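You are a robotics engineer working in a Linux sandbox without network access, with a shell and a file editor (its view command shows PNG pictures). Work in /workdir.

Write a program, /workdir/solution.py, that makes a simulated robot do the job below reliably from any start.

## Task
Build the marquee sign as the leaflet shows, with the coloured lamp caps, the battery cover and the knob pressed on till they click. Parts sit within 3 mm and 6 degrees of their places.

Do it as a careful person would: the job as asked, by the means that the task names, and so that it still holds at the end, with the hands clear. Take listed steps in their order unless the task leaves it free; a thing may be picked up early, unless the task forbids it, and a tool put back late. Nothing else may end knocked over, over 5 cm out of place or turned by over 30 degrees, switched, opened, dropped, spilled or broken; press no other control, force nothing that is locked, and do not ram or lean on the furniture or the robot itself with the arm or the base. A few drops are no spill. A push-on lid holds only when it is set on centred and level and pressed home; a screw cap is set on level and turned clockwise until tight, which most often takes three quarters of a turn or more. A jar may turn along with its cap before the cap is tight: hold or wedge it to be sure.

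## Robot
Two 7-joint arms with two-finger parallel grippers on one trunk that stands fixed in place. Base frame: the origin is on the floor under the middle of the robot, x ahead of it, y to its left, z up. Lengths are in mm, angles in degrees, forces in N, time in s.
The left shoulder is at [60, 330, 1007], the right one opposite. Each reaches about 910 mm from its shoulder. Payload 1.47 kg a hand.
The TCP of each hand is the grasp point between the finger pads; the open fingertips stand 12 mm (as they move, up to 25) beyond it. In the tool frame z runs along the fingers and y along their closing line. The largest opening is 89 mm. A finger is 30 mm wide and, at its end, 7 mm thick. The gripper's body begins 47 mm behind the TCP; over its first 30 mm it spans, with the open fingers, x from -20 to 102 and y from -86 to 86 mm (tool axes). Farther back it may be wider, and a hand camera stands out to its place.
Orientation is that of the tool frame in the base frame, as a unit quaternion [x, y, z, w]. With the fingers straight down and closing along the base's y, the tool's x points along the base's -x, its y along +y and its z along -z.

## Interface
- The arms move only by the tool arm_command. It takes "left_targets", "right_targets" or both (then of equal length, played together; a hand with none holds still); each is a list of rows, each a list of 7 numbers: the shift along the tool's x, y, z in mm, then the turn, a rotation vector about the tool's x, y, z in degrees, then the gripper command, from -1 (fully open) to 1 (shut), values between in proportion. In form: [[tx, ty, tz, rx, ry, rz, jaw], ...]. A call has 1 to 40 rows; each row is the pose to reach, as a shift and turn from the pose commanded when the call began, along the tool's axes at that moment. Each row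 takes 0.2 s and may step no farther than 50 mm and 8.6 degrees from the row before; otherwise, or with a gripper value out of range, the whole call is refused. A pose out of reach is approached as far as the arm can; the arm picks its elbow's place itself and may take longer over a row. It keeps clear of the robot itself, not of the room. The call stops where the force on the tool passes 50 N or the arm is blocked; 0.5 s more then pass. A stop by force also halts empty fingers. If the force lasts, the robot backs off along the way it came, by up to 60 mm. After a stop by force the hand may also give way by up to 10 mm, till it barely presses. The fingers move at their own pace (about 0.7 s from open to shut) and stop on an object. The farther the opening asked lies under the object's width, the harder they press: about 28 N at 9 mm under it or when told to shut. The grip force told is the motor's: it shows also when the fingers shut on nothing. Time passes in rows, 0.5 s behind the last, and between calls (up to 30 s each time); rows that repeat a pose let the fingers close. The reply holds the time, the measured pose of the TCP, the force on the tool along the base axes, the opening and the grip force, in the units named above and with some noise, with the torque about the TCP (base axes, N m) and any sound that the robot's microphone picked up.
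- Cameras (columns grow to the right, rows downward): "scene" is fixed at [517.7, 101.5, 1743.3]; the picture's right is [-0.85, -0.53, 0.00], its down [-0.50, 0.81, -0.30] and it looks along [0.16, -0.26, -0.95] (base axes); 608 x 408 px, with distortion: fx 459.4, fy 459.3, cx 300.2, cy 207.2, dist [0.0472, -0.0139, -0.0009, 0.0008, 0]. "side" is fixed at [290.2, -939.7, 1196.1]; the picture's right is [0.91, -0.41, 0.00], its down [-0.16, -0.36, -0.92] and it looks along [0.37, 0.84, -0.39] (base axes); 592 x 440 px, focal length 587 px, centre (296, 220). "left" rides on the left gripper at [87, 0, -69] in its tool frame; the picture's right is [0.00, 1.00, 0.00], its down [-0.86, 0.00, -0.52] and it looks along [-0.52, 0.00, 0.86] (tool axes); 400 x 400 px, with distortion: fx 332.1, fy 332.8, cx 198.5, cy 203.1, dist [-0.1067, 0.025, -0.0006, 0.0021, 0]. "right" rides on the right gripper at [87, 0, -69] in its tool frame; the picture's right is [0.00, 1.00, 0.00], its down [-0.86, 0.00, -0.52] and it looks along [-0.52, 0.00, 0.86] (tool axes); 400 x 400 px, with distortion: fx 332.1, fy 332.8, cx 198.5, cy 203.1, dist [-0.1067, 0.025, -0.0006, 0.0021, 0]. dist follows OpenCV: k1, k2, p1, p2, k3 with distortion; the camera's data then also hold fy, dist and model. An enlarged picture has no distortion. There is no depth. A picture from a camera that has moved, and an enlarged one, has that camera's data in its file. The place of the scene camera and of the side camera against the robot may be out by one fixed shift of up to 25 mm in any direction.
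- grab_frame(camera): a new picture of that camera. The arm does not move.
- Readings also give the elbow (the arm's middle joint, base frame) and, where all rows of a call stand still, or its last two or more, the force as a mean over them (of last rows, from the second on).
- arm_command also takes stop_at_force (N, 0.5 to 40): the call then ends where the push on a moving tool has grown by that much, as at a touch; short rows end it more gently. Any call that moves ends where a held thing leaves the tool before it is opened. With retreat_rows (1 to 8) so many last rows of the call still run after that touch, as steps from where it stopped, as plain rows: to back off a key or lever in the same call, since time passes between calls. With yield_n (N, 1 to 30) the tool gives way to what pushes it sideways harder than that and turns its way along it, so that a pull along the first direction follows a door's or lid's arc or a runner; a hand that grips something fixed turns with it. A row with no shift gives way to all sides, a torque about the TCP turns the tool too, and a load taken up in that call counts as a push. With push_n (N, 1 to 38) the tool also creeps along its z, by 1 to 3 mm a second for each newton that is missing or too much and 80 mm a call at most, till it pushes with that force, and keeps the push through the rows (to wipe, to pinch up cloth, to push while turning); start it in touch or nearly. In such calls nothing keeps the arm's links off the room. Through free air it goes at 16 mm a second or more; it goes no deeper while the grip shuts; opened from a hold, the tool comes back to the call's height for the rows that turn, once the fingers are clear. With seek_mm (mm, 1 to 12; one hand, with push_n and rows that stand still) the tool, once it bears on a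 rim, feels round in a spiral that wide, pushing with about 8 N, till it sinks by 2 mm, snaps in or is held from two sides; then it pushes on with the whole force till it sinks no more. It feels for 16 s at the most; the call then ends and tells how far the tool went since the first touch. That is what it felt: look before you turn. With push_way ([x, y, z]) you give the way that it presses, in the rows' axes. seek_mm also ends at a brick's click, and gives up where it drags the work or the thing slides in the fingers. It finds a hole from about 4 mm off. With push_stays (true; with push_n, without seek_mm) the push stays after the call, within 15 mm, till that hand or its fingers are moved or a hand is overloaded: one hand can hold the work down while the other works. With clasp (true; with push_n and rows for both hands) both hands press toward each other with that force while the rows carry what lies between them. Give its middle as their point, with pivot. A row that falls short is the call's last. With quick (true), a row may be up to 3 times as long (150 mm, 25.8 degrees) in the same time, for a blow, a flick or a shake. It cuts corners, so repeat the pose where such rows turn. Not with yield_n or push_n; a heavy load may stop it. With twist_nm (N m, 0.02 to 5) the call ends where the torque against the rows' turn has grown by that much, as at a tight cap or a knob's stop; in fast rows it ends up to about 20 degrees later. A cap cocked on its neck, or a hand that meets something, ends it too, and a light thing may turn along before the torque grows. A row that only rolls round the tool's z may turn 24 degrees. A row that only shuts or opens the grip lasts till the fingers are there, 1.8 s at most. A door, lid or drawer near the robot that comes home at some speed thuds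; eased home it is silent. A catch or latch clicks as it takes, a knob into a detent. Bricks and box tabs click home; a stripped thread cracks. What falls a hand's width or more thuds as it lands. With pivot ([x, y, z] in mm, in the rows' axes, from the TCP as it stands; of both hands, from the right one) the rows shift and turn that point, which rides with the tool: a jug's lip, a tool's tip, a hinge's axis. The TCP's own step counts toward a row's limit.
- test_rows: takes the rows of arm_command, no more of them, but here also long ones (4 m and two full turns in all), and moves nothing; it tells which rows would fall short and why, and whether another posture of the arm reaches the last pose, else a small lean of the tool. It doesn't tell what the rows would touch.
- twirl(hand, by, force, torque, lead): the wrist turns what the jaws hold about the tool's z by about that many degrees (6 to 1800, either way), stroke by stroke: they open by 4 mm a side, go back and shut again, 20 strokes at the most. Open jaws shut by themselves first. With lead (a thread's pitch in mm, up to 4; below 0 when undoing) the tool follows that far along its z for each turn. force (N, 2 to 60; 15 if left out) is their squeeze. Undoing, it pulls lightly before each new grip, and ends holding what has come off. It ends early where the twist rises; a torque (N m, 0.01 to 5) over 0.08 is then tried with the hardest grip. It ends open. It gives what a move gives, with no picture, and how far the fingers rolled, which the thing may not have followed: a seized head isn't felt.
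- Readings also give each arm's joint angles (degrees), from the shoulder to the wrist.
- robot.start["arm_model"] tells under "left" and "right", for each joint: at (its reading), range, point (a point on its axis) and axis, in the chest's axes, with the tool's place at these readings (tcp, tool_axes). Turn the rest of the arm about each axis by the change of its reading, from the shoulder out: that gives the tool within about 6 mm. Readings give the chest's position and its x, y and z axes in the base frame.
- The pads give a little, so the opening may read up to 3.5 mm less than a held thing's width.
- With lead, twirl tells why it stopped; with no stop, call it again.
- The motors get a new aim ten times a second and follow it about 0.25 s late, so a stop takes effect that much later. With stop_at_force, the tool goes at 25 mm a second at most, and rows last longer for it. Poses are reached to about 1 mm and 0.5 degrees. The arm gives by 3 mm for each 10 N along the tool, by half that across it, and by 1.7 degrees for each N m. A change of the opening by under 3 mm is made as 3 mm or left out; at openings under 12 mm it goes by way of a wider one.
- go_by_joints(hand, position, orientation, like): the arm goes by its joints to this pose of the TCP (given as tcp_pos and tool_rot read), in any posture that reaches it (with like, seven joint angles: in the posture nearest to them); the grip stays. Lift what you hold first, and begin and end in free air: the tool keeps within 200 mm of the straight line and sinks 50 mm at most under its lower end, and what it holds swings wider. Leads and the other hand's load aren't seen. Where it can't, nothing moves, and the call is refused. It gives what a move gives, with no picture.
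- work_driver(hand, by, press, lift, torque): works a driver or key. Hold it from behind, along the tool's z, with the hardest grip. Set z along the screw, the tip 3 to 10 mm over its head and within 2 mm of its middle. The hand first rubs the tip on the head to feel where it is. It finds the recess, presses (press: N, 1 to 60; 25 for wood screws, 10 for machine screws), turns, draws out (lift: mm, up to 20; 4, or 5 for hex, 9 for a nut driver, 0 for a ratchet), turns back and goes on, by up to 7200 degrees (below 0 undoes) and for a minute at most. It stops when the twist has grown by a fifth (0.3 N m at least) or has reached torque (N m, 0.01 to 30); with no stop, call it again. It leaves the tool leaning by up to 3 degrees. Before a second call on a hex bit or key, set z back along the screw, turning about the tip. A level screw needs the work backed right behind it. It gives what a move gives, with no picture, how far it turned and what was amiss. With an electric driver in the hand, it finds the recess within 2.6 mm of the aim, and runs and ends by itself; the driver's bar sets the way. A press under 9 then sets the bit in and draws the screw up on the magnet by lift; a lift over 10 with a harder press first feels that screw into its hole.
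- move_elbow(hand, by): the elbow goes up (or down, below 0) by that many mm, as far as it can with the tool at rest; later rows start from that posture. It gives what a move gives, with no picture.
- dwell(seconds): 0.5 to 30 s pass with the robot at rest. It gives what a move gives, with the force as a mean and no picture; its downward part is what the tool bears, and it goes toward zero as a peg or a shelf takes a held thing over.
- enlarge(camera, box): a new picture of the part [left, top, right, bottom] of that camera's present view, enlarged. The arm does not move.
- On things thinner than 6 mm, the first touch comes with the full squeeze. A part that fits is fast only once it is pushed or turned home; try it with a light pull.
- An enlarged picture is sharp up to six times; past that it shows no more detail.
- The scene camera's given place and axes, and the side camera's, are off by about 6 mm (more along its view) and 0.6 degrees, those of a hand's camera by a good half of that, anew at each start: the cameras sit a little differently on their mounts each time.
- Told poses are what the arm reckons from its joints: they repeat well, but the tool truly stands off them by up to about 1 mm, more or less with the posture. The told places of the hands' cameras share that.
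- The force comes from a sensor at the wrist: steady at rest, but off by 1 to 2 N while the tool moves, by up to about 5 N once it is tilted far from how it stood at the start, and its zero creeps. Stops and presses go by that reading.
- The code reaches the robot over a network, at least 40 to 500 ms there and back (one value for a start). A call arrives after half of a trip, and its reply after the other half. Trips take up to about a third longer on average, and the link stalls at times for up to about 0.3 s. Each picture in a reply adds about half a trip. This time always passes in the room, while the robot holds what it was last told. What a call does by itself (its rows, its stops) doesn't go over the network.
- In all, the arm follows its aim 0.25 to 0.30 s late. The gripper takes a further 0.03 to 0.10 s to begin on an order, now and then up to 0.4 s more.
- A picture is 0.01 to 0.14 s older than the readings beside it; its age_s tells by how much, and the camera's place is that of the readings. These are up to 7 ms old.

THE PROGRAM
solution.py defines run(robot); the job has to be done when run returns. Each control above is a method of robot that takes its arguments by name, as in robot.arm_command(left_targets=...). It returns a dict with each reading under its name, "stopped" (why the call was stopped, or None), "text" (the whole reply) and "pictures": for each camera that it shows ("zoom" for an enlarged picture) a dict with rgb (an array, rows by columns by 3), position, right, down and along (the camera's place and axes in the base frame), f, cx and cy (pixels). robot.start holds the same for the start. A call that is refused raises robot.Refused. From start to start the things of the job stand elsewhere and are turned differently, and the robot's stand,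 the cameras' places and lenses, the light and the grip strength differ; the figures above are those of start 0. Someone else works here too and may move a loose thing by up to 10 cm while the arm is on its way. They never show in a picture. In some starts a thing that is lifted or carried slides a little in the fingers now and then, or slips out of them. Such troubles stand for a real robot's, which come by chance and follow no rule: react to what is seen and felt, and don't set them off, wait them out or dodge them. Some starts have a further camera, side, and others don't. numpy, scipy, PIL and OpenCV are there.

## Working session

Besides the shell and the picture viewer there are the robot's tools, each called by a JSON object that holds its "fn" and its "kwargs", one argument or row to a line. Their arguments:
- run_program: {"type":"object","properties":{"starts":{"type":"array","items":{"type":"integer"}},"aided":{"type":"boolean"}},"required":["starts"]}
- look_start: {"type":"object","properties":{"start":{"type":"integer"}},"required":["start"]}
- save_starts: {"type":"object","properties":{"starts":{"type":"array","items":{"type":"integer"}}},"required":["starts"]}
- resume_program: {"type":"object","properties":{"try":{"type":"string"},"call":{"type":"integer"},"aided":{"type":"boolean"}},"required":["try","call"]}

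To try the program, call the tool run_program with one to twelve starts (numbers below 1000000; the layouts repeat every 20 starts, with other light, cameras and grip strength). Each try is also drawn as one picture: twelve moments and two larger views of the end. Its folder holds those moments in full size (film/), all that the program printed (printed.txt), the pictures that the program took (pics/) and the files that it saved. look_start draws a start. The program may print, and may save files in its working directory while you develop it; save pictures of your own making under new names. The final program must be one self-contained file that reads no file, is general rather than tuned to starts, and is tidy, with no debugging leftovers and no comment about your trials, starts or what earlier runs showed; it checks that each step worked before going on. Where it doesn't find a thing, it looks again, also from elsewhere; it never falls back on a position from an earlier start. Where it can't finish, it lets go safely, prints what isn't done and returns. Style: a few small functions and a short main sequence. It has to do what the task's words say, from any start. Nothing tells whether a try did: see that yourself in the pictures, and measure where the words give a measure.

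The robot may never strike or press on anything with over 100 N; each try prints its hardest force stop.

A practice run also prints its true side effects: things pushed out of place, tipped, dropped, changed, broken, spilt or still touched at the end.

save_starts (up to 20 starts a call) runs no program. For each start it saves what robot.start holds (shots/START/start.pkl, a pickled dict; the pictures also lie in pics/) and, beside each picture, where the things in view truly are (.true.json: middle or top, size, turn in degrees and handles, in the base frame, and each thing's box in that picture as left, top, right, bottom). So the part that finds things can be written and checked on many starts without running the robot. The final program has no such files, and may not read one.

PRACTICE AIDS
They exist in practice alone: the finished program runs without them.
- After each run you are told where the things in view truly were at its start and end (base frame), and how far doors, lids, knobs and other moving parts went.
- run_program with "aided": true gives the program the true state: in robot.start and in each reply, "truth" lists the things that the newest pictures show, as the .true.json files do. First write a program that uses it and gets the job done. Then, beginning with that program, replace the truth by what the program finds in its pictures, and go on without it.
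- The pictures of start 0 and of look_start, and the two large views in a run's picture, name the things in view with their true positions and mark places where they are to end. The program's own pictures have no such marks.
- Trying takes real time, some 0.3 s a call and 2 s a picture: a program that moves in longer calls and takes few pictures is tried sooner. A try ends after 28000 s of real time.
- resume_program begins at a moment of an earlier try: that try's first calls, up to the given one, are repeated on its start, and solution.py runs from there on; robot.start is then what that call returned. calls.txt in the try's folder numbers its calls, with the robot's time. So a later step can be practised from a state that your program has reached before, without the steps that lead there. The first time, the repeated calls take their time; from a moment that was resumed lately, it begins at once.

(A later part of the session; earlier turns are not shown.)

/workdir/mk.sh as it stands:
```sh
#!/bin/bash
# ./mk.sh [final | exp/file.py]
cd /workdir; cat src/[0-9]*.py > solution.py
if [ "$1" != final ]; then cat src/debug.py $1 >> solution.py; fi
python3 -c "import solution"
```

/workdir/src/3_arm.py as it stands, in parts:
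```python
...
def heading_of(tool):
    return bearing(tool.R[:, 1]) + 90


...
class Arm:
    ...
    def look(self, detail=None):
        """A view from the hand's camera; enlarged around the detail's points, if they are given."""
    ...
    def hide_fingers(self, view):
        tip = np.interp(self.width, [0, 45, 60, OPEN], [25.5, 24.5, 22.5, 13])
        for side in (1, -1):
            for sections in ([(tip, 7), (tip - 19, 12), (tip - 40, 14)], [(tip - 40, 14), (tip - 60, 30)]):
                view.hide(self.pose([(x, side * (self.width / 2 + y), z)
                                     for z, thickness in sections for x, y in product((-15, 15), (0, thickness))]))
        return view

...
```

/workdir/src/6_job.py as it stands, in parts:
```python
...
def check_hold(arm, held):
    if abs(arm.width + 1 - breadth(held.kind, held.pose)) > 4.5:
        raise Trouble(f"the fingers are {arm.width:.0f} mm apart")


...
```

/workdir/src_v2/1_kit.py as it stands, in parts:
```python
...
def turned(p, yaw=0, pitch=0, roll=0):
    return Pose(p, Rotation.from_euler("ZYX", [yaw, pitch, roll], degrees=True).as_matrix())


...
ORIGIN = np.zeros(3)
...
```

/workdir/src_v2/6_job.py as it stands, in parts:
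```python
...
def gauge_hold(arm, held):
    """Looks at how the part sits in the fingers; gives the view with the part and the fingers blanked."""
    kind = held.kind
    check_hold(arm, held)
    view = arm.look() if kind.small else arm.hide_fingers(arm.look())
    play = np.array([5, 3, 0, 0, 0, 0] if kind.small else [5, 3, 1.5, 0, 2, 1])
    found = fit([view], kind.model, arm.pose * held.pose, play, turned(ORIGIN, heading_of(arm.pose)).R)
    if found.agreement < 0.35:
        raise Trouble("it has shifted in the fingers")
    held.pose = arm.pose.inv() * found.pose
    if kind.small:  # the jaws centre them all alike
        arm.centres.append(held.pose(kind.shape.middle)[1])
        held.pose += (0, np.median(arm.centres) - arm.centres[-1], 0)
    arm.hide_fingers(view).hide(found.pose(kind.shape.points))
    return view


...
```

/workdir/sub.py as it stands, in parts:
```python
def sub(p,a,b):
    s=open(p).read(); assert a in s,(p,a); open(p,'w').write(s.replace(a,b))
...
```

```bash
cd /workdir && cat src/6_job.py src/debug.py; cat wig.py t17.py ev.py fn.sh sub.py
```

```text
# ---------------------------------------------------------------- the job

ATTEMPTS = 10


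def check_hold(arm, held):
    if abs(arm.width + 1 - breadth(held.kind, held.pose)) > 4.5:
        raise Trouble(f"the fingers are {arm.width:.0f} mm apart")


def pick(bench, thing, arm, tool, opening):
    """Takes a last look at the thing, grips it and lifts it."""
    bench.use(arm)
    kind, held = thing.kind, Thing(thing.kind, tool.inv() * thing.pose)
    above = (np.ptp(thing.pose(kind.shape.points)[:, 2]) + 6) * UP
    arm.opening = opening
    arm.travel(tool + above, bench.clear)
    if arm.lower((tool + above).p[2], 5):
        raise Trouble("something is in the way")
    found = fit([bench.hide_fitted(arm.hide_fingers(arm.look()))], kind.model, thing.pose)
    if found.agreement < 0.45:
        raise Trouble("it is no longer where it was seen")
    tool = found.pose * held.pose.inv() if kind.symmetry > 90 else tool + (found.pose.p - thing.pose.p)
    arm.settle(tool + above, 0.8)
    bench.misses.append((tool, opening))
    if arm.lower(tool.p[2], 4):
        if arm.pose.p[2] > tool.p[2] + 4:
            raise Trouble("the fingers met something")
        arm.go(arm.aim + UP)
    arm.grip(0)
    if abs(arm.width + 1 - breadth(kind, held.pose)) > 4.5:
        arm.grip(opening)
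        raise Trouble("the fingers did not close on it")
    bench.misses.pop()
    held.pose += (tool.p - arm.pose.p) @ tool.R * (1, 0, 1)
    bench.held = held
    if abs(thing.pose.p[2] - bench.table) < 1:
        bench.clearings.append(thing.pose.p)
    arm.rise(bench.clear)


def release(bench):
    bench.arm.grip(bench.arm.width + 7)
    bench.held = None


def gauge_hold(arm, held):
    """Looks at how the part sits in the fingers; gives the view with the part and the fingers blanked."""
    kind, expected, axes = held.kind, arm.pose * held.pose, turned(ORIGIN, heading_of(arm.pose)).R
    check_hold(arm, held)
    view = arm.look() if kind.small else arm.hide_fingers(arm.look())
    play = np.array([5, 3, 0, 0, 0, 0] if kind.small else [5, 3, 1.5, 0, 2, 1])
    found = fit([view], kind.model, expected, play, axes)
    if found.agreement < 0.35:
        raise Trouble("it has shifted in the fingers")
    offset = (found.pose.p - expected.p) @ axes
    arm.offsets.append(offset)
    usual = np.median(arm.offsets, 0).clip(-2, 2)
    # A forward offset that every hold shows is mostly the arm's own error. Sideways, the jaws centre small parts.
    error = (0.7 * usual[0], (offset[1] - usual[1]) * kind.small, 0)
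    held.pose = arm.pose.inv() * (found.pose + -axes @ error)
    arm.hide_fingers(view).hide(found.pose(kind.shape.points))
    return view


def align(bench, part):
    """Looks past the held part at the board; gives the tool pose that seats it, or None if the board has moved."""
    arm, held = bench.arm, bench.held
    tool = best_end(bench, arm, part, held.pose, seatings)[1]
    if not tool:
        raise Trouble("its seat is out of reach")
    seat = bench.board.inv() * tool * held.pose
    arm.travel(tool * Pose((0, 1.4 * held.pose.p[1], 0)) + -35 * towards(heading_of(tool)), bench.clear)
    board = fit([gauge_hold(arm, held)], bench.fittings() + [(BOARD, ORIGIN)], bench.board, CREEP)
    if board.agreement < 0.45:
        return None
    bench.board = board.pose
    return bench.board * seat * held.pose.inv()


def set_down(bench, part):
    """Lowers the held part onto its seat, feeling around in small circles where it catches; tells if it went on."""
    arm, tool = bench.arm, align(bench, part)
    if not tool:
        return False
    arm.go(tool.at_height(bench.clear), tool + (part.kind.entry + 10) * UP)
    arm.settle(tool + (part.kind.entry + 5) * UP)
    for radius in (0.8, 1.5, 2.2, 3, 0):
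        arm.lower(tool.p[2] - 4)
        check_hold(arm, bench.held)
        if arm.pose.p[2] - tool.p[2] < 2.5 + part.kind.entry / 4.5:
            return True
        arm.rub(radius)
    return False


def press_home(bench, part):
    """Presses on the part's top with the shut fingertips, till it clicks or, if it has no catch, lies flush."""
    top = bench.board(part.seat + (*part.kind.pad, part.kind.shape.height))
    arm = bench.arm
    for _ in range(2):
        clicks, proud = arm.clicks, feel(bench, top, 5 if part.kind.clicks else 11)
        if not part.kind.clicks and abs(proud) < 1.5:
            return
        arm.press(38 if part.kind.clicks and proud < 6 else 10)
        if arm.clicks > clicks:
            return
    raise Trouble("it does not go home")


def on_seat(bench, part, thing):
    pose = bench.board.inv() * thing.pose
    return (apart(pose.p, part.seat) < 3 and abs(pose.p[2] - part.seat[2]) < 3.5 and tilt(pose) < 8
            and abs(wrap(bearing(pose.R[:, 0]), part.kind.symmetry)) < 6)


def fit_part(bench, part):
    thing = find(bench, part)
    if on_seat(bench, part, thing):
        return press_home(bench, part)
    upright = tilt(thing.pose) < 8 or not part.kind.small
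    direct = upright and plan(bench, part, thing, seatings, LEANS[:2], -250)
    grip = direct or plan(bench, part, thing, restings, LEANS, -1200)
    if not grip:
        raise Trouble("the fingers cannot get at it")
    pick(bench, thing, *grip)
    if not direct:
        raise Trouble("it has to be laid down and gripped anew")
    clicks = bench.arm.clicks
    if not set_down(bench, part):
        find_board(bench)
        if not set_down(bench, part):
            raise Trouble("it does not go onto its seat")
    release(bench)
    if bench.arm.clicks == clicks:
        press_home(bench, part)


def let_go(bench):
    """Lays what the hand still holds on a free place."""
    arm = bench.arm
    if bench.held:
        arm.rise(bench.clear)
    if bench.held and arm.width > 8:
        part = next(part for part in bench.parts if part.kind is bench.held.kind)
        tool = best_end(bench, arm, part, bench.held.pose, restings)[1] or arm.aim.at_height(bench.table)
        arm.travel(tool, bench.clear + 10)
        arm.lower(tool.p[2] - 6, 3)
        if arm.pose.p[2] > tool.p[2] + 12 and part.kind.small and len(bench.clearings) > 1:
            bench.clearings = sorted(bench.clearings, key=lambda place: apart(place, tool.p))[1:]
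            raise Trouble("the place to lay it down is taken")
        release(bench)
    bench.held = None


def persist(bench, step, *parts):
    """Repeats a step till it works, and tells whether it did; after a trouble it lets go and looks around."""
    reason = None
    for _ in range(ATTEMPTS):
        try:
            let_go(bench)
            if reason and parts:
                survey(bench, bench.arm.pose.at_height(bench.table).p)
            step(bench, *parts)
            return True
        except (Trouble, bench.arm.robot.Refused) as trouble:
            reason = trouble
    print("Giving up:", reason)
    return False


def prepare(bench):
    """Finds the board, gauges both arms on it and looks for the parts."""
    for arm in bench.arms:
        arm.rise(bench.clear)
        arm.park()
    find_board(bench)
    calibrate(bench, bench.arm)
    for point in outlooks(bench)[:2]:
        survey(bench, point)
    calibrate(bench, next(arm for arm in bench.arms if arm is not bench.arm))
    survey(bench, outlooks(bench)[2])


def review(bench):
    """Looks at both halves of the sign from above, and strikes off the parts that do not show in their places."""
    bench.reach(bench.board.p, 300)
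    views = [bench.look_at(bench.board((x, -50, 0)), 380) for x in (90, -110)]
    for part in {tuple(part.seat[:2]): part for part in bench.parts if part.home}.values():
        part.home = any(has_colour(view, part.kind.shape, bench.board * Pose(part.seat)) for view in views)


def withdraw(bench):
    bench.arm.rise(bench.clear + 50)
    bench.arm.park()


def run(robot):
    bench = Bench(robot)
    if persist(bench, prepare):
        for part in bench.parts:
            if not persist(bench, fit_part, part):
                break
            part.home = True
        persist(bench, review)
    persist(bench, withdraw)
    missing = [part.name for part in bench.parts if not part.home]
    print("Not fitted: " + ", ".join(missing) if missing else "The sign is built.")


# ---- development logging
import pickle as _pk, time as _time, sys as _sys, traceback as _tb
_S = dict(n=0, truth=[], views=[], t=0, out=[])
def _log(*a):
    _S["out"].append(f"[{_S['n']} {_S['t']:.0f}s] " + " ".join(str(x) for x in a))
def _r(x, d=1): return np.round(np.asarray(x, float), d).tolist()
def _ps(p): return f"{_r(p.p)} yaw {bearing(p.R[:, 0]):.1f} tilt {tilt(p):.1f}"
def _ts(t): return f"{_r(t.p)} h {wrap(heading_of(t)):.0f} l {lean_of(t):.0f}"
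def _near(p, d=25):
    return [(t["name"][:10], *t["centre"], t["yaw"], t["tilt"]) for t in _S["truth"] if np.hypot(*(np.array(t["centre"]) - p)[:2]) < d and abs(t["centre"][2] - p[2] - 10) < 32]
class _Spy:
    def __init__(s, robot): s._r, s.start, s.Refused = robot, robot.start, robot.Refused
    def __getattr__(s, name):
        def call(**kw):
            r = getattr(s._r, name)(**kw); _S["n"] += 1; _S["t"] = r.get("t", _S["t"])
            if r.get("pictures"): _S["truth"] = r.get("truth", [])
            if r.get("heard"): _log("   heard", r["heard"], r.get("left_contact_force" if "left_targets" in kw else "right_contact_force"))
            if r.get("stopped") and "as much as was asked" not in r["stopped"]: _log("   STOPPED", r["stopped"], r.get("left_tcp_pos" if "left_targets" in kw else "right_tcp_pos"))
            _S["last"] = r if "t" in r else _S.get("last")
            return r
        return call
def _wrap(owner, name, after):
    f = owner[name] if isinstance(owner, dict) else getattr(owner, name)
    def g(*a, **k):
        try: r = f(*a, **k)
        except Trouble as t:
            if not hasattr(t, "told"): _log("  !!", name, str(t)[:80]); t.told = 1
            raise
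        after(r, *a, **k); return r
    owner.__setitem__(name, g) if isinstance(owner, dict) else setattr(owner, name, g)
def _view(v, arm, *a, **k):
    _S["views"].append(dict(n=_S["n"], png=cv2.imencode(".png", np.nan_to_num(v.rgb).round().clip(0, 255).astype(np.uint8))[1], nan=np.packbits(np.isnan(v.rgb[..., 0])), cam=(v.pose.p, v.pose.R), f=v.f, c=v.centre, tool=(arm.pose.p, arm.pose.R), w=arm.width, truth=_S["truth"], by=_caller(3), hand=arm.hand, fits=[]))
    v.rec = _S["views"][-1]
def _caller(k):
    f = _sys._getframe(k)
    while f.f_code.co_name.startswith("<") or f.f_code.co_name in ("g", "look_at"): f = f.f_back
    return f.f_code.co_name
def _kn(k): return next(p.name for p in _S["bench"].parts if p.kind is k or p.kind.shape is k).rstrip(" 1")
def _fit(r, v, m, g, *a, **k):
    by = _caller(3)
    if by in ("survey", "locate", "calibrate"): return
    name = _kn(m[0][0]) if len(m) < 4 else "board"
    for x in v: x.rec["fits"].append((name, r.pose.p, r.pose.R, r.agreement))
    _log("   fit", by.replace("gauge_hold", "align"), name, _ps(r.pose), f"ag {r.agreement:.2f} ev {r.evidence}", "d", _r(r.pose.p - g.p), _near(r.pose.p, 14) if len(m) < 4 else "")
def _locate(r, v, k, n):
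    if r.agreement:
        for x in v: x.rec["fits"].append((_kn(k), r.pose.p, r.pose.R, r.agreement))
        _log("   locate", _kn(k), _ps(r.pose), f"ag {r.agreement:.2f} ev {r.evidence}", _near(r.pose.p))
def _state(b):
    return dict(n=_S["n"], board=(b.board.p, b.board.R), home=[p.home for p in b.parts], err=[a.mount_error.copy() for a in b.arms], arm=b.arms.index(b.arm), clearings=list(b.clearings))
_G = globals()
_wrap(Bench, "__init__", lambda r, b, *a: _S.update(bench=b))
_wrap(Arm, "look", _view)
_wrap(View, "hide", lambda r, v, *a: v.rec.update(nan=np.packbits(np.isnan(v.rgb[..., 0]))))
_wrap(Arm, "lower", lambda r, a, z, *x, **k: r and _log("   touch", _caller(3), _r(a.pose.p), "above aim", _r(a.pose.p[2] - z), _r(a.force), a.width))
_wrap(Arm, "play", lambda r, a, *x, **k: _caller(3) == "press" and _log("   press aim", _r(a.aim.p), "at", _r(a.pose.p), "F", _r(a.force), "lean", _r(lean_of(a.pose))))
_wrap(_G, "feel", lambda r, *a: _log("   feel", _r(r)))
_wrap(_G, "find_board", lambda r, b, *a: _log("board", _ps(b.board)))
_wrap(_G, "calibrate", lambda r, b, a: _log("calib", a.hand, _r(a.place_error[2]), _r(a.mount_error, 2), _ps(b.board)))
_wrap(_G, "survey", lambda r, b, p: _log("survey", b.arm.hand, _r(p, 0), "; ".join(f"{_kn(t.kind)} {t.pose.p[0]:.0f},{t.pose.p[1]:.0f} {t.agreement:.2f}" for t in b.loose)))
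_wrap(_G, "find", lambda r, b, p: _log(p.name, "FOUND", _ps(r.pose), _near(r.pose.p)))
_wrap(_G, "plan", lambda r, b, p, t, e, *a: _log("   plan", e.__name__, r and (r[0].hand, _ts(r[1]), _r(r[2]))))
_wrap(_G, "fit", _fit)
_wrap(_G, "locate", _locate)
_wrap(_G, "pick", lambda r, b, *a: _log("   picked", b.arm.width))
_wrap(_G, "release", lambda r, b: _log("   released", _ts(b.arm.pose), _r(_S["last"][b.arm.hand + "_joint angles"], 0)))
_wrap(_G, "fit_part", lambda r, b, p: (_log("DONE", p.name), _S["states"].append(_state(b))))
_wrap(_G, "let_go", lambda *a: 0)
_wrap(_G, "prepare", lambda r, b: _S["states"].append(_state(b)))
_run, _print = run, print
def print(*a):
    _log("PRINT", *a); _print(*a)
def run(robot):
    _S.update(n=0, truth=[], views=[], t=0, out=[], states=[]); t0 = _time.time(); c0 = _time.process_time()
    try: _G.get("_main", _run)(_Spy(robot))
    except Exception:
        _log(_tb.format_exc()); raise
    finally:
        _log(f"wall {_time.time() - t0:.0f} from {_time.strftime('%H:%M:%S', _time.gmtime(t0))} cpu {_time.process_time() - c0:.0f} views {len(_S['views'])}")
        open("log.txt", "w").write("\n".join(_S["out"]) + "\n"); _pk.dump(_S["views"], open("views.pkl", "wb")); _pk.dump(_S["states"], open("states.pkl", "wb"))
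import sys,glob,re
for f in sorted(sum((glob.glob(f'runs/{a}*/log.txt') for a in sys.argv[1:]),[])):
    n=0;out=[];last=0
    for l in open(f):
        n+='touch set_down' in l
        if ' DONE ' in l:
            t=int(re.match(r'\[\d+ (\d+)s',l)[1]); w=l.split(' DONE ')[1].split()
            out.append(f"{w[-1] if w[0]=='letter' else w[0][0]+w[-1][0]}:{n}"); n=0;last=t
    print(f[5:-8],last,' '.join(out))
from dev import *
import re
P=leaflet()
for r in sorted(glob.glob(f'runs/{sys.argv[1]}_*')):
    i=0;V=views(r[5:]);out={'left':[],'right':[]}
    for l in open(r+'/log.txt'):
        a=re.findall(r'\[([^\]]*)\]',l)
        if 'fit align' in l and ('board' not in l or sys.argv[1]=='015' and n!=int(l[1:].split()[0])): T=[];d=np.array(eval(a[2]))
        if l[0]=='[' and 'fit ' in l and 'pick' in l or 'fit align' in l: n=int(l[1:].split()[0])
        if 'touch set_down' in l: T.append((np.array(eval(a[1])),np.array(eval(a[2]))))
        if 'released' in l: rel=np.array(eval(a[1]))
        if 'touch feel' in l: f0=np.array(eval(a[2]))
        if ' DONE ' in l:
            if 'cap' in P[i].name:
                v=V[n]; c=Pose(*v.fits[0][1:3]); h=v.tool.inv()*c; b=Pose(*v.fits[1][1:3]); ax=turned(ORIGIN,heading_of(v.tool)).R[:,0]
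                plan=b(P[i].seat)-v.tool.R@h.p
                tc=[t for t in v.truth if 'cap' in t['name'] and t['centre'][2]>810]; tb=[t for t in v.truth if 'board' in t['name']]
                e=((c.p-b.p)-np.subtract(tc[0]['centre'],tb[0]['centre']))@ax if tc and tb else np.nan
                out[v.hand].append([e,d@ax,h.p[0],(T[0][0]-plan)@ax,(T[-1][0]-plan)@ax,(rel-plan)@ax,(T[-1][1]-f0)@ax])
            i+=1
    import warnings; warnings.simplefilter('ignore')
    if out['left']: print(r[9:].ljust(10),*[np.nanmean(out[k],0).round(1) for k in out])
print('vision err, d, hold x, first, last, released, F')
import sys,glob,re
for f in sorted(sum((glob.glob(f'runs/{a}*/log.txt') for a in sys.argv[1:]),[])):
    print('==',f[5:-8]); cur=[]
    for l in open(f):
        m=re.match(r'\[(\d+) (\d+)s\] *(.*)',l)
        if not m: continue
        n,t,s=m.groups()
        if s.startswith('DROP'): cur.append(f'{n}:DROP')
        elif s.startswith('!!') and 'dropped' not in s: cur.append(f'{n}:'+' '.join(s.split()[1:])[:40].replace('fit_part it has to be laid down and grip','REGRIP').replace('it is no longer where it was seen','MOVED'))
        elif 'STOPPED' in s: cur.append(f'{n}:SLIP' if 'left the tool' in s else f'{n}:'+s[:70])
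        elif ' FOUND ' in s and cur: g=re.search(r'\[(.*?)\] yaw (\S+) tilt (\S+)',s); cur.append('@%d,%d,%d/%.0f'%(*map(float,g[1].split(',')),float(g[3])))
        elif s.startswith('DONE') or 'FAILED' in s:
            if cur: print('  ',s[5:],'|',' '.join(cur[:14]))
            cur=[]
L () 
{ 
    awk -v a=$2 -v b=$3 '{n=substr($1,2)+0} n>=a&&n<=b' runs/$1/log.txt | grep -v "survey\|locate" | cut -c1-${4:-175};
    echo
}
def sub(p,a,b):
    s=open(p).read(); assert a in s,(p,a); open(p,'w').write(s.replace(a,b))
def cut(p,a,b,new):
    s=open(p).read(); i=s.index(a); j=s.index(b,i) if b else len(s); open(p,'w').write(s[:i]+new+s[j:])
K,S,A,F,P,J,D=['/workdir/src/'+n+'.py' for n in '1_kit 2_see 3_arm 4_find 5_plan 6_job debug'.split()]
```

```bash
cd /workdir && ./mk.sh && python3 wig.py 019 020 && python3 t17.py 020
```

```text
019_start105 851 R:1 A:1 B:1 y1:1 y2:1 y3:1 y4:1 y5:1 g1:1 g2:1 g3:1 g4:1 b1:1 b2:1 b3:1 b4:1 bp:4 bc:1 kk:1
019_start17 898 R:2 A:1 B:4 y1:1 y2:1 y3:1 y4:1 y5:1 g1:1 g2:1 g3:1 g4:1 b1:1 b2:1 b3:1 b4:1 bp:4 bc:1 kk:2
019_start18 892 R:1 A:3 B:1 y1:1 y2:1 y3:2 y4:2 y5:2 g1:2 g2:1 g3:2 g4:1 b1:2 b2:2 b3:2 b4:2 bp:1 bc:1 kk:2
019_start19 1022 R:1 A:1 B:1 y1:1 y2:2 y3:1 y4:2 y5:1 g1:2 g2:1 g3:1 g4:1 b1:1 b2:2 b3:1 b4:1 bp:2 bc:2 kk:1
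019_start213 990 R:3 A:1 B:1 y1:2 y2:2 y3:2 y4:1 y5:2 g1:1 g2:2 g3:2 g4:2 b1:2 b2:3 b3:2 b4:2 bp:4 bc:3 kk:3
019_start322 842 R:1 A:1 B:2 y1:1 y2:1 y3:1 y4:1 y5:2 g1:1 g2:1 g3:1 g4:1 b1:1 b2:1 b3:1 b4:1 bp:5 bc:1 kk:3
020_start1053 834 R:1 A:1 B:1 y1:2 y2:2 y3:2 y4:1 y5:1 g1:1 g2:2 g3:2 g4:1 b1:1 b2:2 b3:1 b4:1 bp:2 bc:2 kk:1
020_start401 1088 R:3 A:2 B:2 y1:2 y2:2 y3:1 y4:2 y5:2 g1:2 g2:2 g3:2 g4:2 b1:1 b2:2 b3:2 b4:2 bp:2 bc:3 kk:2
020_start438 965 R:1 A:1 B:1 y1:1 y2:1 y3:1 y4:1 y5:2 g1:1 g2:1 g3:1 g4:1 b1:1 b2:1 b3:1 b4:1 bp:1 bc:2 kk:2
020_start519 975 R:1 A:1 B:2 y1:2 y2:2 y3:2 y4:2 y5:2 g1:1 g2:1 g3:1 g4:1 b1:2 b2:2 b3:1 b4:1 bp:2 bc:2 kk:3
020_start604 879 R:1 A:2 B:2 y1:2 y2:2 y3:3 y4:2 y5:2 g1:1 g2:2 g3:1 g4:2 b1:1 b2:2 b3:1 b4:1 bp:1 bc:2 kk:1
020_start711 841 R:1 A:1 B:1 y1:2 y2:2 y3:2 y4:2 y5:2 g1:1 g2:1 g3:1 g4:1 b1:1 b2:1 b3:1 b4:1 bp:1 bc:2 kk:2
020_start826 936 R:1 A:2 B:5 y1:2 y2:2 y3:4 y4:1 y5:2 g1:2 g2:1 g3:1 g4:1 b1:1 b2:1 b3:1 b4:1 bp:3 bc:3 kk:2
020_start940 835 R:1 A:3 B:3 y1:2 y2:2 y3:2 y4:1 y5:2 g1:1 g2:1 g3:1 g4:1 b1:1 b2:1 b3:1 b4:2 bp:4 bc:1 kk:2
start1053  [  nan   0.5 -14.2   0.3   0.4   0.4  -0.2] [  nan   1.2 -13.6   0.9   0.9  -0.1   0.9]
start401   [  nan   1.7 -13.1   0.8   0.7  -0.2   0.9] [  nan   1.7 -13.1   1.    1.1   0.2   1.9]
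start438   [  nan   1.2 -13.7   0.8   0.8   0.1   1.2] [  nan   0.9 -13.8   0.6   0.6   0.1   0.4]
start519   [  nan  -0.  -14.7   0.   -0.2  -0.1  -0.2] [  nan   0.4 -14.1   0.1   0.   -0.5   0.5]
start604   [  nan   1.5 -13.4   0.8   0.8   0.2   1.1] [  nan   1.5 -13.4   1.    1.   -0.    1.6]
start711   [  nan   0.6 -14.4   0.7   0.5   0.    0.9] [  nan   0.5 -13.9   0.5   0.5   0.1   0.6]
start826   [  nan   0.8 -13.7   0.8   0.6   0.    1.2] [  nan   1.1 -13.7   0.7   0.7  -0.1   0.9]
start940   [  nan   1.1 -13.6   0.8   0.7   0.2   1.2] [  nan  -0.1 -14.5   0.1   0.2   0.1   0. ]
vision err, d, hold x, first, last, released, F
```

{"fn": "run_program", "kwargs": {
  "starts": [401,604,213,826,940,1053]
}}

```text
start 401: the program ran to its end; ended at 1075 s after 608 calls; force stops 0; side effects: none; picture: runs/021_start401/film.png
truly, at the start (base frame, mm): walnut back board middle [763.0, -180.0, 766.0], turned -90.0 degrees; letter b middle [795.0, 119.0, 752.0], turned -90.0 degrees; letter a middle [627.0, 120.0, 752.0], turned -90.0 degrees; letter r middle [795.0, -484.0, 752.0], turned -90.0 degrees; battery pack middle [660.0, -445.0, 753.0], turned -90.0 degrees; yellow lamp cap middle [571.0, 0.0, 756.0], turned -90.0 degrees; yellow lamp cap middle [571.0, -300.0, 756.0], turned -90.0 degrees; yellow lamp cap middle [627.0, -210.0, 756.0], turned -90.0 degrees; yellow lamp cap middle [571.0, -120.0, 756.0], turned -90.0 degrees; yellow lamp cap middle [627.0, -30.0, 756.0], turned -90.0 degrees; green lamp cap middle [627.0, -330.0, 756.0], turned -90.0 degrees; green lamp cap middle [571.0, -240.0, 756.0], turned -90.0 degrees; green lamp cap middle [627.0, -150.0, 756.0], turned -90.0 degrees; green lamp cap middle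 [571.0, -60.0, 756.0], turned -90.0 degrees; blue lamp cap middle [571.0, -360.0, 756.0], turned -90.0 degrees; blue lamp cap middle [627.0, -270.0, 756.0], turned -90.0 degrees
truly, at the end (base frame, mm): walnut back board middle [759.0, -179.0, 766.0], turned -90.0 degrees; letter b middle [758.0, -27.0, 772.0], turned -90.0 degrees; letter a middle [758.0, -130.0, 772.0], turned -89.0 degrees; letter r middle [759.0, -239.0, 772.0], turned -90.0 degrees; battery pack middle [792.0, -341.0, 773.0], turned -90.0 degrees; yellow lamp cap middle [758.0, 7.0, 793.0], turned -88.0 degrees; yellow lamp cap middle [730.0, -59.0, 793.0], turned -71.0 degrees; yellow lamp cap middle [786.0, -55.0, 793.0], turned -70.0 degrees; yellow lamp cap middle [705.0, 6.0, 793.0], turned -73.0 degrees; yellow lamp cap middle [811.0, 7.0, 793.0], turned -94.0 degrees; green lamp cap middle [706.0, -166.0, 793.0], turned -62.0 degrees; green lamp cap middle [705.0, -95.0, 793.0], turned -65.0 degrees; green lamp cap middle [808.0, -130.0, 793.0], turned -99.0 degrees; green lamp cap middle [734.0, -130.0, 793.0], turned -103.0 degrees; blue lamp cap middle [706.0, -267.0, 793.0], turned -72.0 degrees; blue lamp cap middle [812.0, -203.0, 793.0], turned -92.0 degrees
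The sign is built.

start 604: the program ran to its end; ended at 871 s after 587 calls; force stops 0; side effects: none; picture: runs/021_start604/film.png
truly, at the start (base frame, mm): walnut back board middle [763.0, -180.0, 766.0], turned -90.0 degrees; letter b middle [795.0, 119.0, 752.0], turned -90.0 degrees; letter a middle [627.0, 120.0, 752.0], turned -90.0 degrees; letter r middle [795.0, -484.0, 752.0], turned -90.0 degrees; battery pack middle [660.0, -445.0, 753.0], turned -90.0 degrees; yellow lamp cap middle [571.0, 0.0, 756.0], turned -90.0 degrees; yellow lamp cap middle [571.0, -300.0, 756.0], turned -90.0 degrees; yellow lamp cap middle [627.0, -210.0, 756.0], turned -90.0 degrees; yellow lamp cap middle [571.0, -120.0, 756.0], turned -90.0 degrees; yellow lamp cap middle [627.0, -30.0, 756.0], turned -90.0 degrees; green lamp cap middle [627.0, -330.0, 756.0], turned -90.0 degrees; green lamp cap middle [571.0, -240.0, 756.0], turned -90.0 degrees; green lamp cap middle [627.0, -150.0, 756.0], turned -90.0 degrees; green lamp cap middle [571.0, -60.0, 756.0], turned -90.0 degrees; blue lamp cap middle [571.0, -360.0, 756.0], turned -90.0 degrees; blue lamp cap middle [627.0, -270.0, 756.0], turned -90.0 degrees
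truly, at the end (base frame, mm): walnut back board middle [762.0, -180.0, 766.0], turned -90.0 degrees; letter b middle [762.0, -28.0, 772.0], turned -90.0 degrees; letter a middle [762.0, -131.0, 772.0], turned -90.0 degrees; letter r middle [762.0, -241.0, 772.0], turned -90.0 degrees; battery pack middle [793.0, -342.0, 773.0], turned -90.0 degrees; yellow lamp cap middle [762.0, 6.0, 793.0], turned -77.0 degrees; yellow lamp cap middle [734.0, -60.0, 793.0], turned -64.0 degrees; yellow lamp cap middle [790.0, -56.0, 793.0], turned -77.0 degrees; yellow lamp cap middle [709.0, 6.0, 793.0], turned -80.0 degrees; yellow lamp cap middle [815.0, 6.0, 793.0], turned -82.0 degrees; green lamp cap middle [709.0, -166.0, 793.0], turned -62.0 degrees; green lamp cap middle [709.0, -96.0, 793.0], turned -68.0 degrees; green lamp cap middle [812.0, -131.0, 793.0], turned -98.0 degrees; green lamp cap middle [738.0, -131.0, 793.0], turned -101.0 degrees; blue lamp cap middle [708.0, -267.0, 793.0], turned -89.0 degrees; blue lamp cap middle [815.0, -204.0, 793.0], turned -91.0 degrees
The sign is built.

start 213: the program ran to its end; ended at 1033 s after 622 calls; force stops 0; side effects: none; picture: runs/021_start213/film.png
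truly, at the start (base frame, mm): walnut back board middle [763.0, -180.0, 766.0], turned -90.0 degrees; letter b middle [795.0, 119.0, 752.0], turned -90.0 degrees; letter a middle [627.0, 120.0, 752.0], turned -90.0 degrees; letter r middle [795.0, -484.0, 752.0], turned -90.0 degrees; battery pack middle [660.0, -445.0, 753.0], turned -90.0 degrees; yellow lamp cap middle [571.0, 0.0, 756.0], turned -90.0 degrees; yellow lamp cap middle [571.0, -300.0, 756.0], turned -90.0 degrees; yellow lamp cap middle [627.0, -210.0, 756.0], turned -90.0 degrees; yellow lamp cap middle [571.0, -120.0, 756.0], turned -90.0 degrees; yellow lamp cap middle [627.0, -30.0, 756.0], turned -90.0 degrees; green lamp cap middle [627.0, -330.0, 756.0], turned -90.0 degrees; green lamp cap middle [571.0, -240.0, 756.0], turned -90.0 degrees; green lamp cap middle [627.0, -150.0, 756.0], turned -90.0 degrees; green lamp cap middle [571.0, -60.0, 756.0], turned -90.0 degrees; blue lamp cap middle [571.0, -360.0, 756.0], turned -90.0 degrees; blue lamp cap middle [627.0, -270.0, 756.0], turned -90.0 degrees
truly, at the end (base frame, mm): walnut back board middle [762.0, -181.0, 766.0], turned -90.0 degrees; letter b middle [763.0, -29.0, 772.0], turned -91.0 degrees; letter a middle [762.0, -133.0, 772.0], turned -90.0 degrees; letter r middle [762.0, -242.0, 772.0], turned -90.0 degrees; battery pack middle [793.0, -344.0, 773.0], turned -90.0 degrees; yellow lamp cap middle [763.0, 5.0, 793.0], turned -88.0 degrees; yellow lamp cap middle [735.0, -61.0, 793.0], turned -73.0 degrees; yellow lamp cap middle [790.0, -57.0, 793.0], turned -77.0 degrees; yellow lamp cap middle [710.0, 5.0, 793.0], turned -76.0 degrees; yellow lamp cap middle [816.0, 4.0, 793.0], turned -85.0 degrees; green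 lamp cap middle [709.0, -167.0, 793.0], turned -57.0 degrees; green lamp cap middle [709.0, -97.0, 793.0], turned -66.0 degrees; green lamp cap middle [812.0, -133.0, 793.0], turned -96.0 degrees; green lamp cap middle [738.0, -132.0, 793.0], turned -86.0 degrees; blue lamp cap middle [708.0, -268.0, 793.0], turned -84.0 degrees; blue lamp cap middle [815.0, -206.0, 793.0], turned -91.0 degrees
The sign is built.

start 826: the program ran to its end; ended at 931 s after 620 calls; force stops 0; side effects: none; picture: runs/021_start826/film.png
truly, at the start (base frame, mm): walnut back board middle [763.0, -180.0, 766.0], turned -90.0 degrees; letter b middle [795.0, 119.0, 752.0], turned -90.0 degrees; letter a middle [627.0, 120.0, 752.0], turned -90.0 degrees; letter r middle [795.0, -484.0, 752.0], turned -90.0 degrees; battery pack middle [660.0, -445.0, 753.0], turned -90.0 degrees; yellow lamp cap middle [571.0, 0.0, 756.0], turned -90.0 degrees; yellow lamp cap middle [571.0, -300.0, 756.0], turned -90.0 degrees; yellow lamp cap middle [627.0, -210.0, 756.0], turned -90.0 degrees; yellow lamp cap middle [571.0, -120.0, 756.0], turned -90.0 degrees; yellow lamp cap middle [627.0, -30.0, 756.0], turned -90.0 degrees; green lamp cap middle [627.0, -330.0, 756.0], turned -90.0 degrees; green lamp cap middle [571.0, -240.0, 756.0], turned -90.0 degrees; green lamp cap middle [627.0, -150.0, 756.0], turned -90.0 degrees; green lamp cap middle [571.0, -60.0, 756.0], turned -90.0 degrees; blue lamp cap middle [571.0, -360.0, 756.0], turned -90.0 degrees; blue lamp cap middle [627.0, -270.0, 756.0], turned -90.0 degrees
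truly, at the end (base frame, mm): walnut back board middle [761.0, -180.0, 766.0], turned -89.0 degrees; letter b middle [759.0, -29.0, 772.0], turned -89.0 degrees; letter a middle [760.0, -132.0, 772.0], turned -89.0 degrees; letter r middle [762.0, -241.0, 772.0], turned -89.0 degrees; battery pack middle [794.0, -342.0, 773.0], turned -89.0 degrees; yellow lamp cap middle [759.0, 6.0, 793.0], turned -84.0 degrees; yellow lamp cap middle [732.0, -60.0, 793.0], turned -74.0 degrees; yellow lamp cap middle [787.0, -56.0, 793.0], turned -78.0 degrees; yellow lamp cap middle [706.0, 5.0, 793.0], turned -75.0 degrees; yellow lamp cap middle [812.0, 6.0, 793.0], turned -87.0 degrees; green lamp cap middle [707.0, -167.0, 793.0], turned -66.0 degrees; green lamp cap middle [707.0, -97.0, 793.0], turned -66.0 degrees; green lamp cap middle [810.0, -131.0, 793.0], turned -94.0 degrees; green lamp cap middle [736.0, -132.0, 793.0], turned -99.0 degrees; blue lamp cap middle [708.0, -268.0, 793.0], turned -78.0 degrees; blue lamp cap middle [814.0, -204.0, 793.0], turned -93.0 degrees
The sign is built.

start 940: the program ran to its end; ended at 866 s after 615 calls; force stops 1, the hardest at 50 N; side effects: none; picture: runs/021_start940/film.png
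truly, at the start (base frame, mm): walnut back board middle [763.0, -180.0, 766.0], turned -90.0 degrees; letter b middle [795.0, 119.0, 752.0], turned -90.0 degrees; letter a middle [627.0, 120.0, 752.0], turned -90.0 degrees; letter r middle [795.0, -484.0, 752.0], turned -90.0 degrees; battery pack middle [660.0, -445.0, 753.0], turned -90.0 degrees; yellow lamp cap middle [571.0, 0.0, 756.0], turned -90.0 degrees; yellow lamp cap middle [571.0, -300.0, 756.0], turned -90.0 degrees; yellow lamp cap middle [627.0, -210.0, 756.0], turned -90.0 degrees; yellow lamp cap middle [571.0, -120.0, 756.0], turned -90.0 degrees; yellow lamp cap middle [627.0, -30.0, 756.0], turned -90.0 degrees; green lamp cap middle [627.0, -330.0, 756.0], turned -90.0 degrees; green lamp cap middle [571.0, -240.0, 756.0], turned -90.0 degrees; green lamp cap middle [627.0, -150.0, 756.0], turned -90.0 degrees; green lamp cap middle [571.0, -60.0, 756.0], turned -90.0 degrees; blue lamp cap middle [571.0, -360.0, 756.0], turned -90.0 degrees; blue lamp cap middle [627.0, -270.0, 756.0], turned -90.0 degrees
truly, at the end (base frame, mm): walnut back board middle [763.0, -180.0, 766.0], turned -90.0 degrees; letter b middle [763.0, -27.0, 772.0], turned -90.0 degrees; letter a middle [764.0, -130.0, 772.0], turned -90.0 degrees; letter r middle [764.0, -240.0, 772.0], turned -90.0 degrees; battery pack middle [795.0, -342.0, 773.0], turned -90.0 degrees; yellow lamp cap middle [763.0, 6.0, 793.0], turned -90.0 degrees; yellow lamp cap middle [736.0, -60.0, 793.0], turned -72.0 degrees; yellow lamp cap middle [791.0, -56.0, 793.0], turned -81.0 degrees; yellow lamp cap middle [710.0, 6.0, 793.0], turned -80.0 degrees; yellow lamp cap middle [816.0, 6.0, 793.0], turned -81.0 degrees; green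 lamp cap middle [710.0, -166.0, 793.0], turned -62.0 degrees; green lamp cap middle [710.0, -96.0, 793.0], turned -63.0 degrees; green lamp cap middle [813.0, -131.0, 793.0], turned -98.0 degrees; green lamp cap middle [739.0, -131.0, 793.0], turned -100.0 degrees; blue lamp cap middle [710.0, -267.0, 793.0], turned -90.0 degrees; blue lamp cap middle [816.0, -204.0, 793.0], turned -88.0 degrees
The sign is built.

start 1053: the program ran to its end; ended at 844 s after 580 calls; force stops 0; side effects: none; picture: runs/021_start1053/film.png
truly, at the start (base frame, mm): walnut back board middle [763.0, -180.0, 766.0], turned -90.0 degrees; letter b middle [795.0, 119.0, 752.0], turned -90.0 degrees; letter a middle [627.0, 120.0, 752.0], turned -90.0 degrees; letter r middle [795.0, -484.0, 752.0], turned -90.0 degrees; battery pack middle [660.0, -445.0, 753.0], turned -90.0 degrees; yellow lamp cap middle [571.0, 0.0, 756.0], turned -90.0 degrees; yellow lamp cap middle [571.0, -300.0, 756.0], turned -90.0 degrees; yellow lamp cap middle [627.0, -210.0, 756.0], turned -90.0 degrees; yellow lamp cap middle [571.0, -120.0, 756.0], turned -90.0 degrees; yellow lamp cap middle [627.0, -30.0, 756.0], turned -90.0 degrees; green lamp cap middle [627.0, -330.0, 756.0], turned -90.0 degrees; green lamp cap middle [571.0, -240.0, 756.0], turned -90.0 degrees; green lamp cap middle [627.0, -150.0, 756.0], turned -90.0 degrees; green lamp cap middle [571.0, -60.0, 756.0], turned -90.0 degrees; blue lamp cap middle [571.0, -360.0, 756.0], turned -90.0 degrees; blue lamp cap middle [627.0, -270.0, 756.0], turned -90.0 degrees
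truly, at the end (base frame, mm): walnut back board middle [763.0, -181.0, 766.0], turned -90.0 degrees; letter b middle [763.0, -28.0, 772.0], turned -90.0 degrees; letter a middle [764.0, -132.0, 772.0], turned -90.0 degrees; letter r middle [763.0, -241.0, 772.0], turned -90.0 degrees; battery pack middle [795.0, -342.0, 773.0], turned -90.0 degrees; yellow lamp cap middle [763.0, 5.0, 793.0], turned -85.0 degrees; yellow lamp cap middle [735.0, -60.0, 793.0], turned -70.0 degrees; yellow lamp cap middle [791.0, -56.0, 793.0], turned -80.0 degrees; yellow lamp cap middle [710.0, 6.0, 793.0], turned -82.0 degrees; yellow lamp cap middle [816.0, 5.0, 793.0], turned -86.0 degrees; green lamp cap middle [710.0, -167.0, 793.0], turned -68.0 degrees; green lamp cap middle [710.0, -96.0, 793.0], turned -62.0 degrees; green lamp cap middle [813.0, -132.0, 793.0], turned -97.0 degrees; green lamp cap middle [739.0, -132.0, 793.0], turned -103.0 degrees; blue lamp cap middle [710.0, -268.0, 793.0], turned -82.0 degrees; blue lamp cap middle [816.0, -205.0, 793.0], turned -96.0 degrees
The sign is built.
```

```bash
cd /workdir && python3 wig.py 021 && python3 t17.py 021; python3 ev.py 021; cat t13.py t18.py; python3 t13.py 021
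```

```text
021_start1053 837 R:1 A:1 B:1 y1:2 y2:2 y3:2 y4:1 y5:1 g1:1 g2:1 g3:1 g4:2 b1:1 b2:2 b3:1 b4:1 bp:1 bc:1 kk:1
021_start213 1024 R:2 A:1 B:1 y1:3 y2:2 y3:2 y4:2 y5:2 g1:3 g2:2 g3:2 g4:2 b1:3 b2:2 b3:2 b4:2 bp:3 bc:3 kk:4
021_start401 1064 R:2 A:1 B:3 y1:3 y2:2 y3:2 y4:2 y5:2 g1:1 g2:2 g3:1 g4:2 b1:2 b2:2 b3:2 b4:2 bp:3 bc:2 kk:1
021_start604 862 R:1 A:1 B:1 y1:3 y2:2 y3:2 y4:2 y5:2 g1:1 g2:1 g3:1 g4:1 b1:1 b2:1 b3:1 b4:1 bp:2 bc:2 kk:1
021_start826 923 R:1 A:1 B:3 y1:4 y2:2 y3:3 y4:2 y5:3 g1:2 g2:1 g3:1 g4:1 b1:2 b2:1 b3:2 b4:1 bp:3 bc:1 kk:1
021_start940 859 R:1 A:2 B:2 y1:1 y2:2 y3:2 y4:2 y5:1 g1:1 g2:1 g3:2 g4:2 b1:2 b2:1 b3:1 b4:2 bp:3 bc:1 kk:1
start1053  [  nan   0.2 -14.    0.4   0.4   0.3  -0.1] [  nan   0.6 -13.1   1.1   1.1   0.7   0.4]
start213   [  nan   0.1 -15.4   0.3   0.1   0.3  -0.6] [  nan   0.5 -13.1   0.9   1.2   0.3   2. ]
start401   [  nan   0.2 -12.6   1.1   1.    0.1   1.7] [  nan  -0.  -13.    1.1   1.2   0.2   1.6]
start604   [  nan  -0.1 -13.1   1.1   1.1   0.7   1.9] [  nan   0.5 -12.9   1.2   1.2   0.5   0.7]
start826   [  nan  -0.  -13.6   0.9   0.7   0.3   1.5] [  nan   0.1 -13.4   0.8   0.8   0.1   1.2]
start940   [  nan   0.1 -13.9   0.7   0.8   0.3   0.3] [  nan   0.5 -14.2   0.4   0.4   0.4  -0. ]
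vision err, d, hold x, first, last, released, F
== 021_start1053
== 021_start213
== 021_start401
== 021_start604
   blue cap 4 | 469:pick MOVED @642,-297,740/0
== 021_start826
   letter R | 45:pick MOVED @797,-550,749/0
   knob | 587:SLIP 587:pick stopped in row 5 (right hand): the  @584,-427,749/0
== 021_start940
   yellow cap 1 | 139:STOPPED stopped in row 3 (left hand): the arm was blocked; the command
   battery pack | 506:SLIP 506:fit_part stopped in row 4 (right hand):  @691,-414,747/0 519:REGRIP @575,-62,747/0
   knob | 608:STOPPED stopped in row 3 (right hand): the force on the tool passed it
from dev import *
import re
P=leaflet()
for r in sorted(glob.glob(f'runs/{sys.argv[1]}_*')):
    i=0;out=[];V=views(r[5:]);k=0
    for l in open(r+'/log.txt'):
        if 'fit align' in l: n=int(l[1:].split()[0]);k=0
        k+='touch set_down' in l
        if ' DONE ' in l:
            v=V[n]; h=v.tool.inv()*Pose(*v.fits[0][1:3])
            if P[i].kind.small: out.append(f"{P[i].name[0]}{v.hand[0].upper()}{h(P[i].kind.shape.middle)[1]:+.1f}/{k}")
            i+=1
    print(r[9:],' '.join(out))
from dev import *
import re
P=leaflet(); rows=[]
for r in sorted(sum((glob.glob(f'runs/{a}_*') for a in sys.argv[1:]),[])):
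    i=0;V=views(r[5:]);out=[]
    for l in open(r+'/log.txt'):
        a=re.findall(r'\[([^\]]*)\]',l)
        if 'fit align' in l and 'board' not in l: T=[];d=np.array(eval(a[2]));n=int(l[1:].split()[0])
        if 'touch set_down' in l: T.append((np.array(eval(a[1])),np.array(eval(a[2]))))
        if 'released' in l: rel=np.array(eval(a[1]))
        if 'touch feel' in l: f0=np.array(eval(a[2]))
        if ' DONE ' in l:
            v=V[n]; ax=turned(ORIGIN,heading_of(v.tool)).R[:,0]
            out.append([i,v.hand=='left',d@ax,(T[-1][0]-rel)@ax,(T[-1][1]-f0)@ax,len(T)]); i+=1
    out=np.array(out)
    for o in out: rows.append([*o,np.median(out[3:16][out[3:16,1]==o[1],2])])
rows=np.array(rows)
for name,sel in (('R',[0]),('A',[1]),('B',[2]),('caps',range(3,16)),('bat',[16]),('cover',[17]),('knob',[18])):
    a=rows[np.isin(rows[:,0],sel)]
    print(name.ljust(6),'touches',a[:,5].mean().round(2),*[f"| {k} = {np.polyfit(a[:,6],a[:,j],1)} r {np.corrcoef(a[:,6],a[:,j])[0,1]:.2f} sd {a[:,j].std():.2f}" for k,j in (('d',2),('spring',3),('F',4))])
start1053 yL+0.0/2 yL+0.0/2 yL-0.0/2 yL-0.0/1 yL+0.1/1 gR-0.2/1 gR-0.1/1 gR-0.2/1 gR-0.2/2 bR-0.1/1 bR-0.3/2 bR-0.3/1 bR-0.1/1 bR-0.0/1 bR+0.9/1 kR-0.2/1
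start213 yL-0.1/3 yL-0.1/2 yL-0.1/2 yL-0.2/2 yL-0.0/2 gR-0.6/3 gR-0.5/2 gR-0.5/2 gR-0.5/2 bR-0.4/3 bR-0.6/2 bR-0.6/2 bR-0.6/2 bR-0.6/3 bR+0.5/3 kR-0.5/4
start401 yL-0.1/3 yL-0.1/2 yL-0.1/2 yL-0.2/2 yL-0.0/2 gR+0.3/1 gR+0.3/2 gR+0.3/1 gR+0.4/2 bR+0.5/2 bR+0.3/2 bR+0.4/2 bR+0.3/2 bR+0.3/3 bR+1.4/2 kR+0.4/1
start604 yL-0.6/3 yL-0.6/2 yL-0.6/2 yL-0.6/2 yL-0.5/2 gR-0.3/1 gR-0.2/1 gR-0.1/1 gR-0.2/1 bR+0.2/1 bR+0.6/1 bR-0.2/1 bR-0.1/1 bR-0.2/2 bR+0.8/2 kR-0.4/1
start826 yL-0.5/4 yL-0.6/2 yL-0.5/3 yL-0.5/2 yL-0.5/3 gR+0.1/2 gR+0.4/1 gR+0.3/1 gR+0.3/1 bR+0.4/2 bR+0.5/1 bR+0.5/2 bR+0.4/1 bR+0.3/3 bR+1.3/1 kR+0.3/1
start940 yL+1.0/1 yL+1.0/2 yL+1.1/2 yL+1.1/2 yL+1.2/1 gR+0.7/1 gR+0.8/1 gR+1.0/2 gR+1.0/2 bR+1.3/2 bR+0.6/1 bR+1.0/1 bR+0.9/2 bR+0.9/3 bR+1.9/1 kR+0.9/1
```

```bash
cd /workdir && ls runs | tail -8 && sed -n 47,66p src/6_job.py && . fn.sh && L 021_start401 120 160
```

```text
020_start826
020_start940
021_start1053
021_start213
021_start401
021_start604
021_start826
021_start940
def gauge_hold(arm, held):
    """Looks at how the part sits in the fingers; gives the view with the part and the fingers blanked."""
    kind, expected, axes = held.kind, arm.pose * held.pose, turned(ORIGIN, heading_of(arm.pose)).R
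    check_hold(arm, held)
    view = arm.look() if kind.small else arm.hide_fingers(arm.look())
    play = np.array([5, 3, 0, 0, 0, 0] if kind.small else [5, 3, 1.5, 0, 2, 1])
    found = fit([view], kind.model, expected, play, axes)
    if found.agreement < 0.35:
        raise Trouble("it has shifted in the fingers")
    offset = (found.pose.p - expected.p) @ axes
    arm.offsets.append(offset)
    usual = np.median(arm.offsets, 0).clip(-2, 2)
    # A forward offset that every hold shows is mostly the arm's own error. Sideways, the jaws centre small parts.
    error = (0.7 * usual[0], (offset[1] - usual[1]) * kind.small, 0)
    held.pose = arm.pose.inv() * (found.pose + -axes @ error)
    arm.hide_fingers(view).hide(found.pose(kind.shape.points))
    return view


def align(bench, part):
[121 247s]    touch feel [760.1, -23.5, 812.0] above aim 15.1 [-0.2, -0.3, 0.7] 0.0
[121 247s]    feel 0.1
[121 247s] DONE letter B
[126 254s]    fit righted yellow cap [625.1, -26.6, 747.1] yaw -0.4 tilt 0.0 ag 0.95 ev 86 d [-0.0, 0.0, 0.0] []
[126 254s] yellow cap 1 FOUND [625.1, -26.6, 747.1] yaw -0.4 tilt 0.0 []
[126 254s]    plan seatings ('left', '[623.7, -25.8, 777.6] h -30 l 31', 32.4)
[129 260s]    fit pick yellow cap [625.0, -26.8, 747.1] yaw 0.3 tilt 0.0 ag 0.88 ev 36 d [-0.1, -0.3, 0.0] []
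[133 267s]    picked 23.9
[135 270s]    fit align yellow cap [779.3, 21.3, 822.3] yaw 10.0 tilt 0.2 ag 0.83 ev 32 d [-0.3, -0.4, 0.0] []
[135 270s]    fit align board [759.5, -175.9, 767.1] yaw -89.8 tilt 0.0 ag 0.90 ev 86 d [-0.9, -0.3, 0.0] 
[138 275s]    touch set_down [809.7, 10.5, 822.0] above aim 12.5 [0.2, -0.3, 0.4] 23.2
[141 282s]    touch set_down [808.2, 10.5, 822.2] above aim 12.7 [-0.3, -0.1, 1.2] 23.2
[144 288s]    touch set_down [809.9, 11.0, 815.6] above aim 6.1 [3.5, -1.7, 0.3] 23.2
[145 290s]    released [808.7, 10.8, 815.6] h -19 l 31 [18.0, 66.0, 11.0, 53.0, -21.0, 32.0, 15.0]
[149 297s]    touch feel [812.7, 9.1, 837.7] above aim 10.4 [-0.3, 0.1, 0.9] 0.0
[149 297s]    feel 1.4
[150 298s]    press aim [810.9, 10.1, 831.1] at [812.3, 9.4, 837.4] F [-0.6, -0.4, 5.7] lean 31.3
[151 300s]    press aim [809.6, 10.5, 824.5] at [812.3, 9.5, 837.2] F [-0.2, -0.5, 10.8] lean 31.9
[152 301s]    press aim [808.4, 10.9, 817.9] at [812.4, 9.7, 836.9] F [-0.6, -0.1, 15.4] lean 32.4
[153 303s]    heard snap [-2.3, 0.9, 20.6]
[153 303s]    press aim [807.1, 11.3, 811.3] at [812.4, 10.0, 835.9] F [-2.3, 0.9, 20.6] lean 32.7
[154 304s]    press aim [812.1, 9.6, 840.7] at [811.9, 9.4, 839.9] F [-0.2, -0.1, 0.1] lean 30.9
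[154 304s] DONE yellow cap 1
[159 311s]    fit righted yellow cap [569.1, 3.5, 747.1] yaw 8.6 tilt 0.0 ag 0.98 ev 92 d [-0.0, 0.0, 0.0] []
[159 311s] yellow cap 2 FOUND [569.1, 3.5, 747.1] yaw 8.6 tilt 0.0 []
[159 311s]    plan seatings ('left', '[567.8, 4.3, 777.6] h -30 l 31', 32.4)
```

```bash
cd /workdir && python3 - <<'E'
from sub import *
sub(J,"""    kind, expected, axes = held.kind, arm.pose * held.pose, turned(ORIGIN, heading_of(arm.pose)).R
    check_hold(arm, held)
    view = arm.look() if kind.small else arm.hide_fingers(arm.look())
""","""    kind = held.kind
    check_hold(arm, held)
    view = arm.look() if kind.small else arm.hide_fingers(arm.look())
    expected, axes = arm.pose * held.pose, turned(ORIGIN, heading_of(arm.pose)).R
""")
E
./mk.sh
```

```text
(no output)
```

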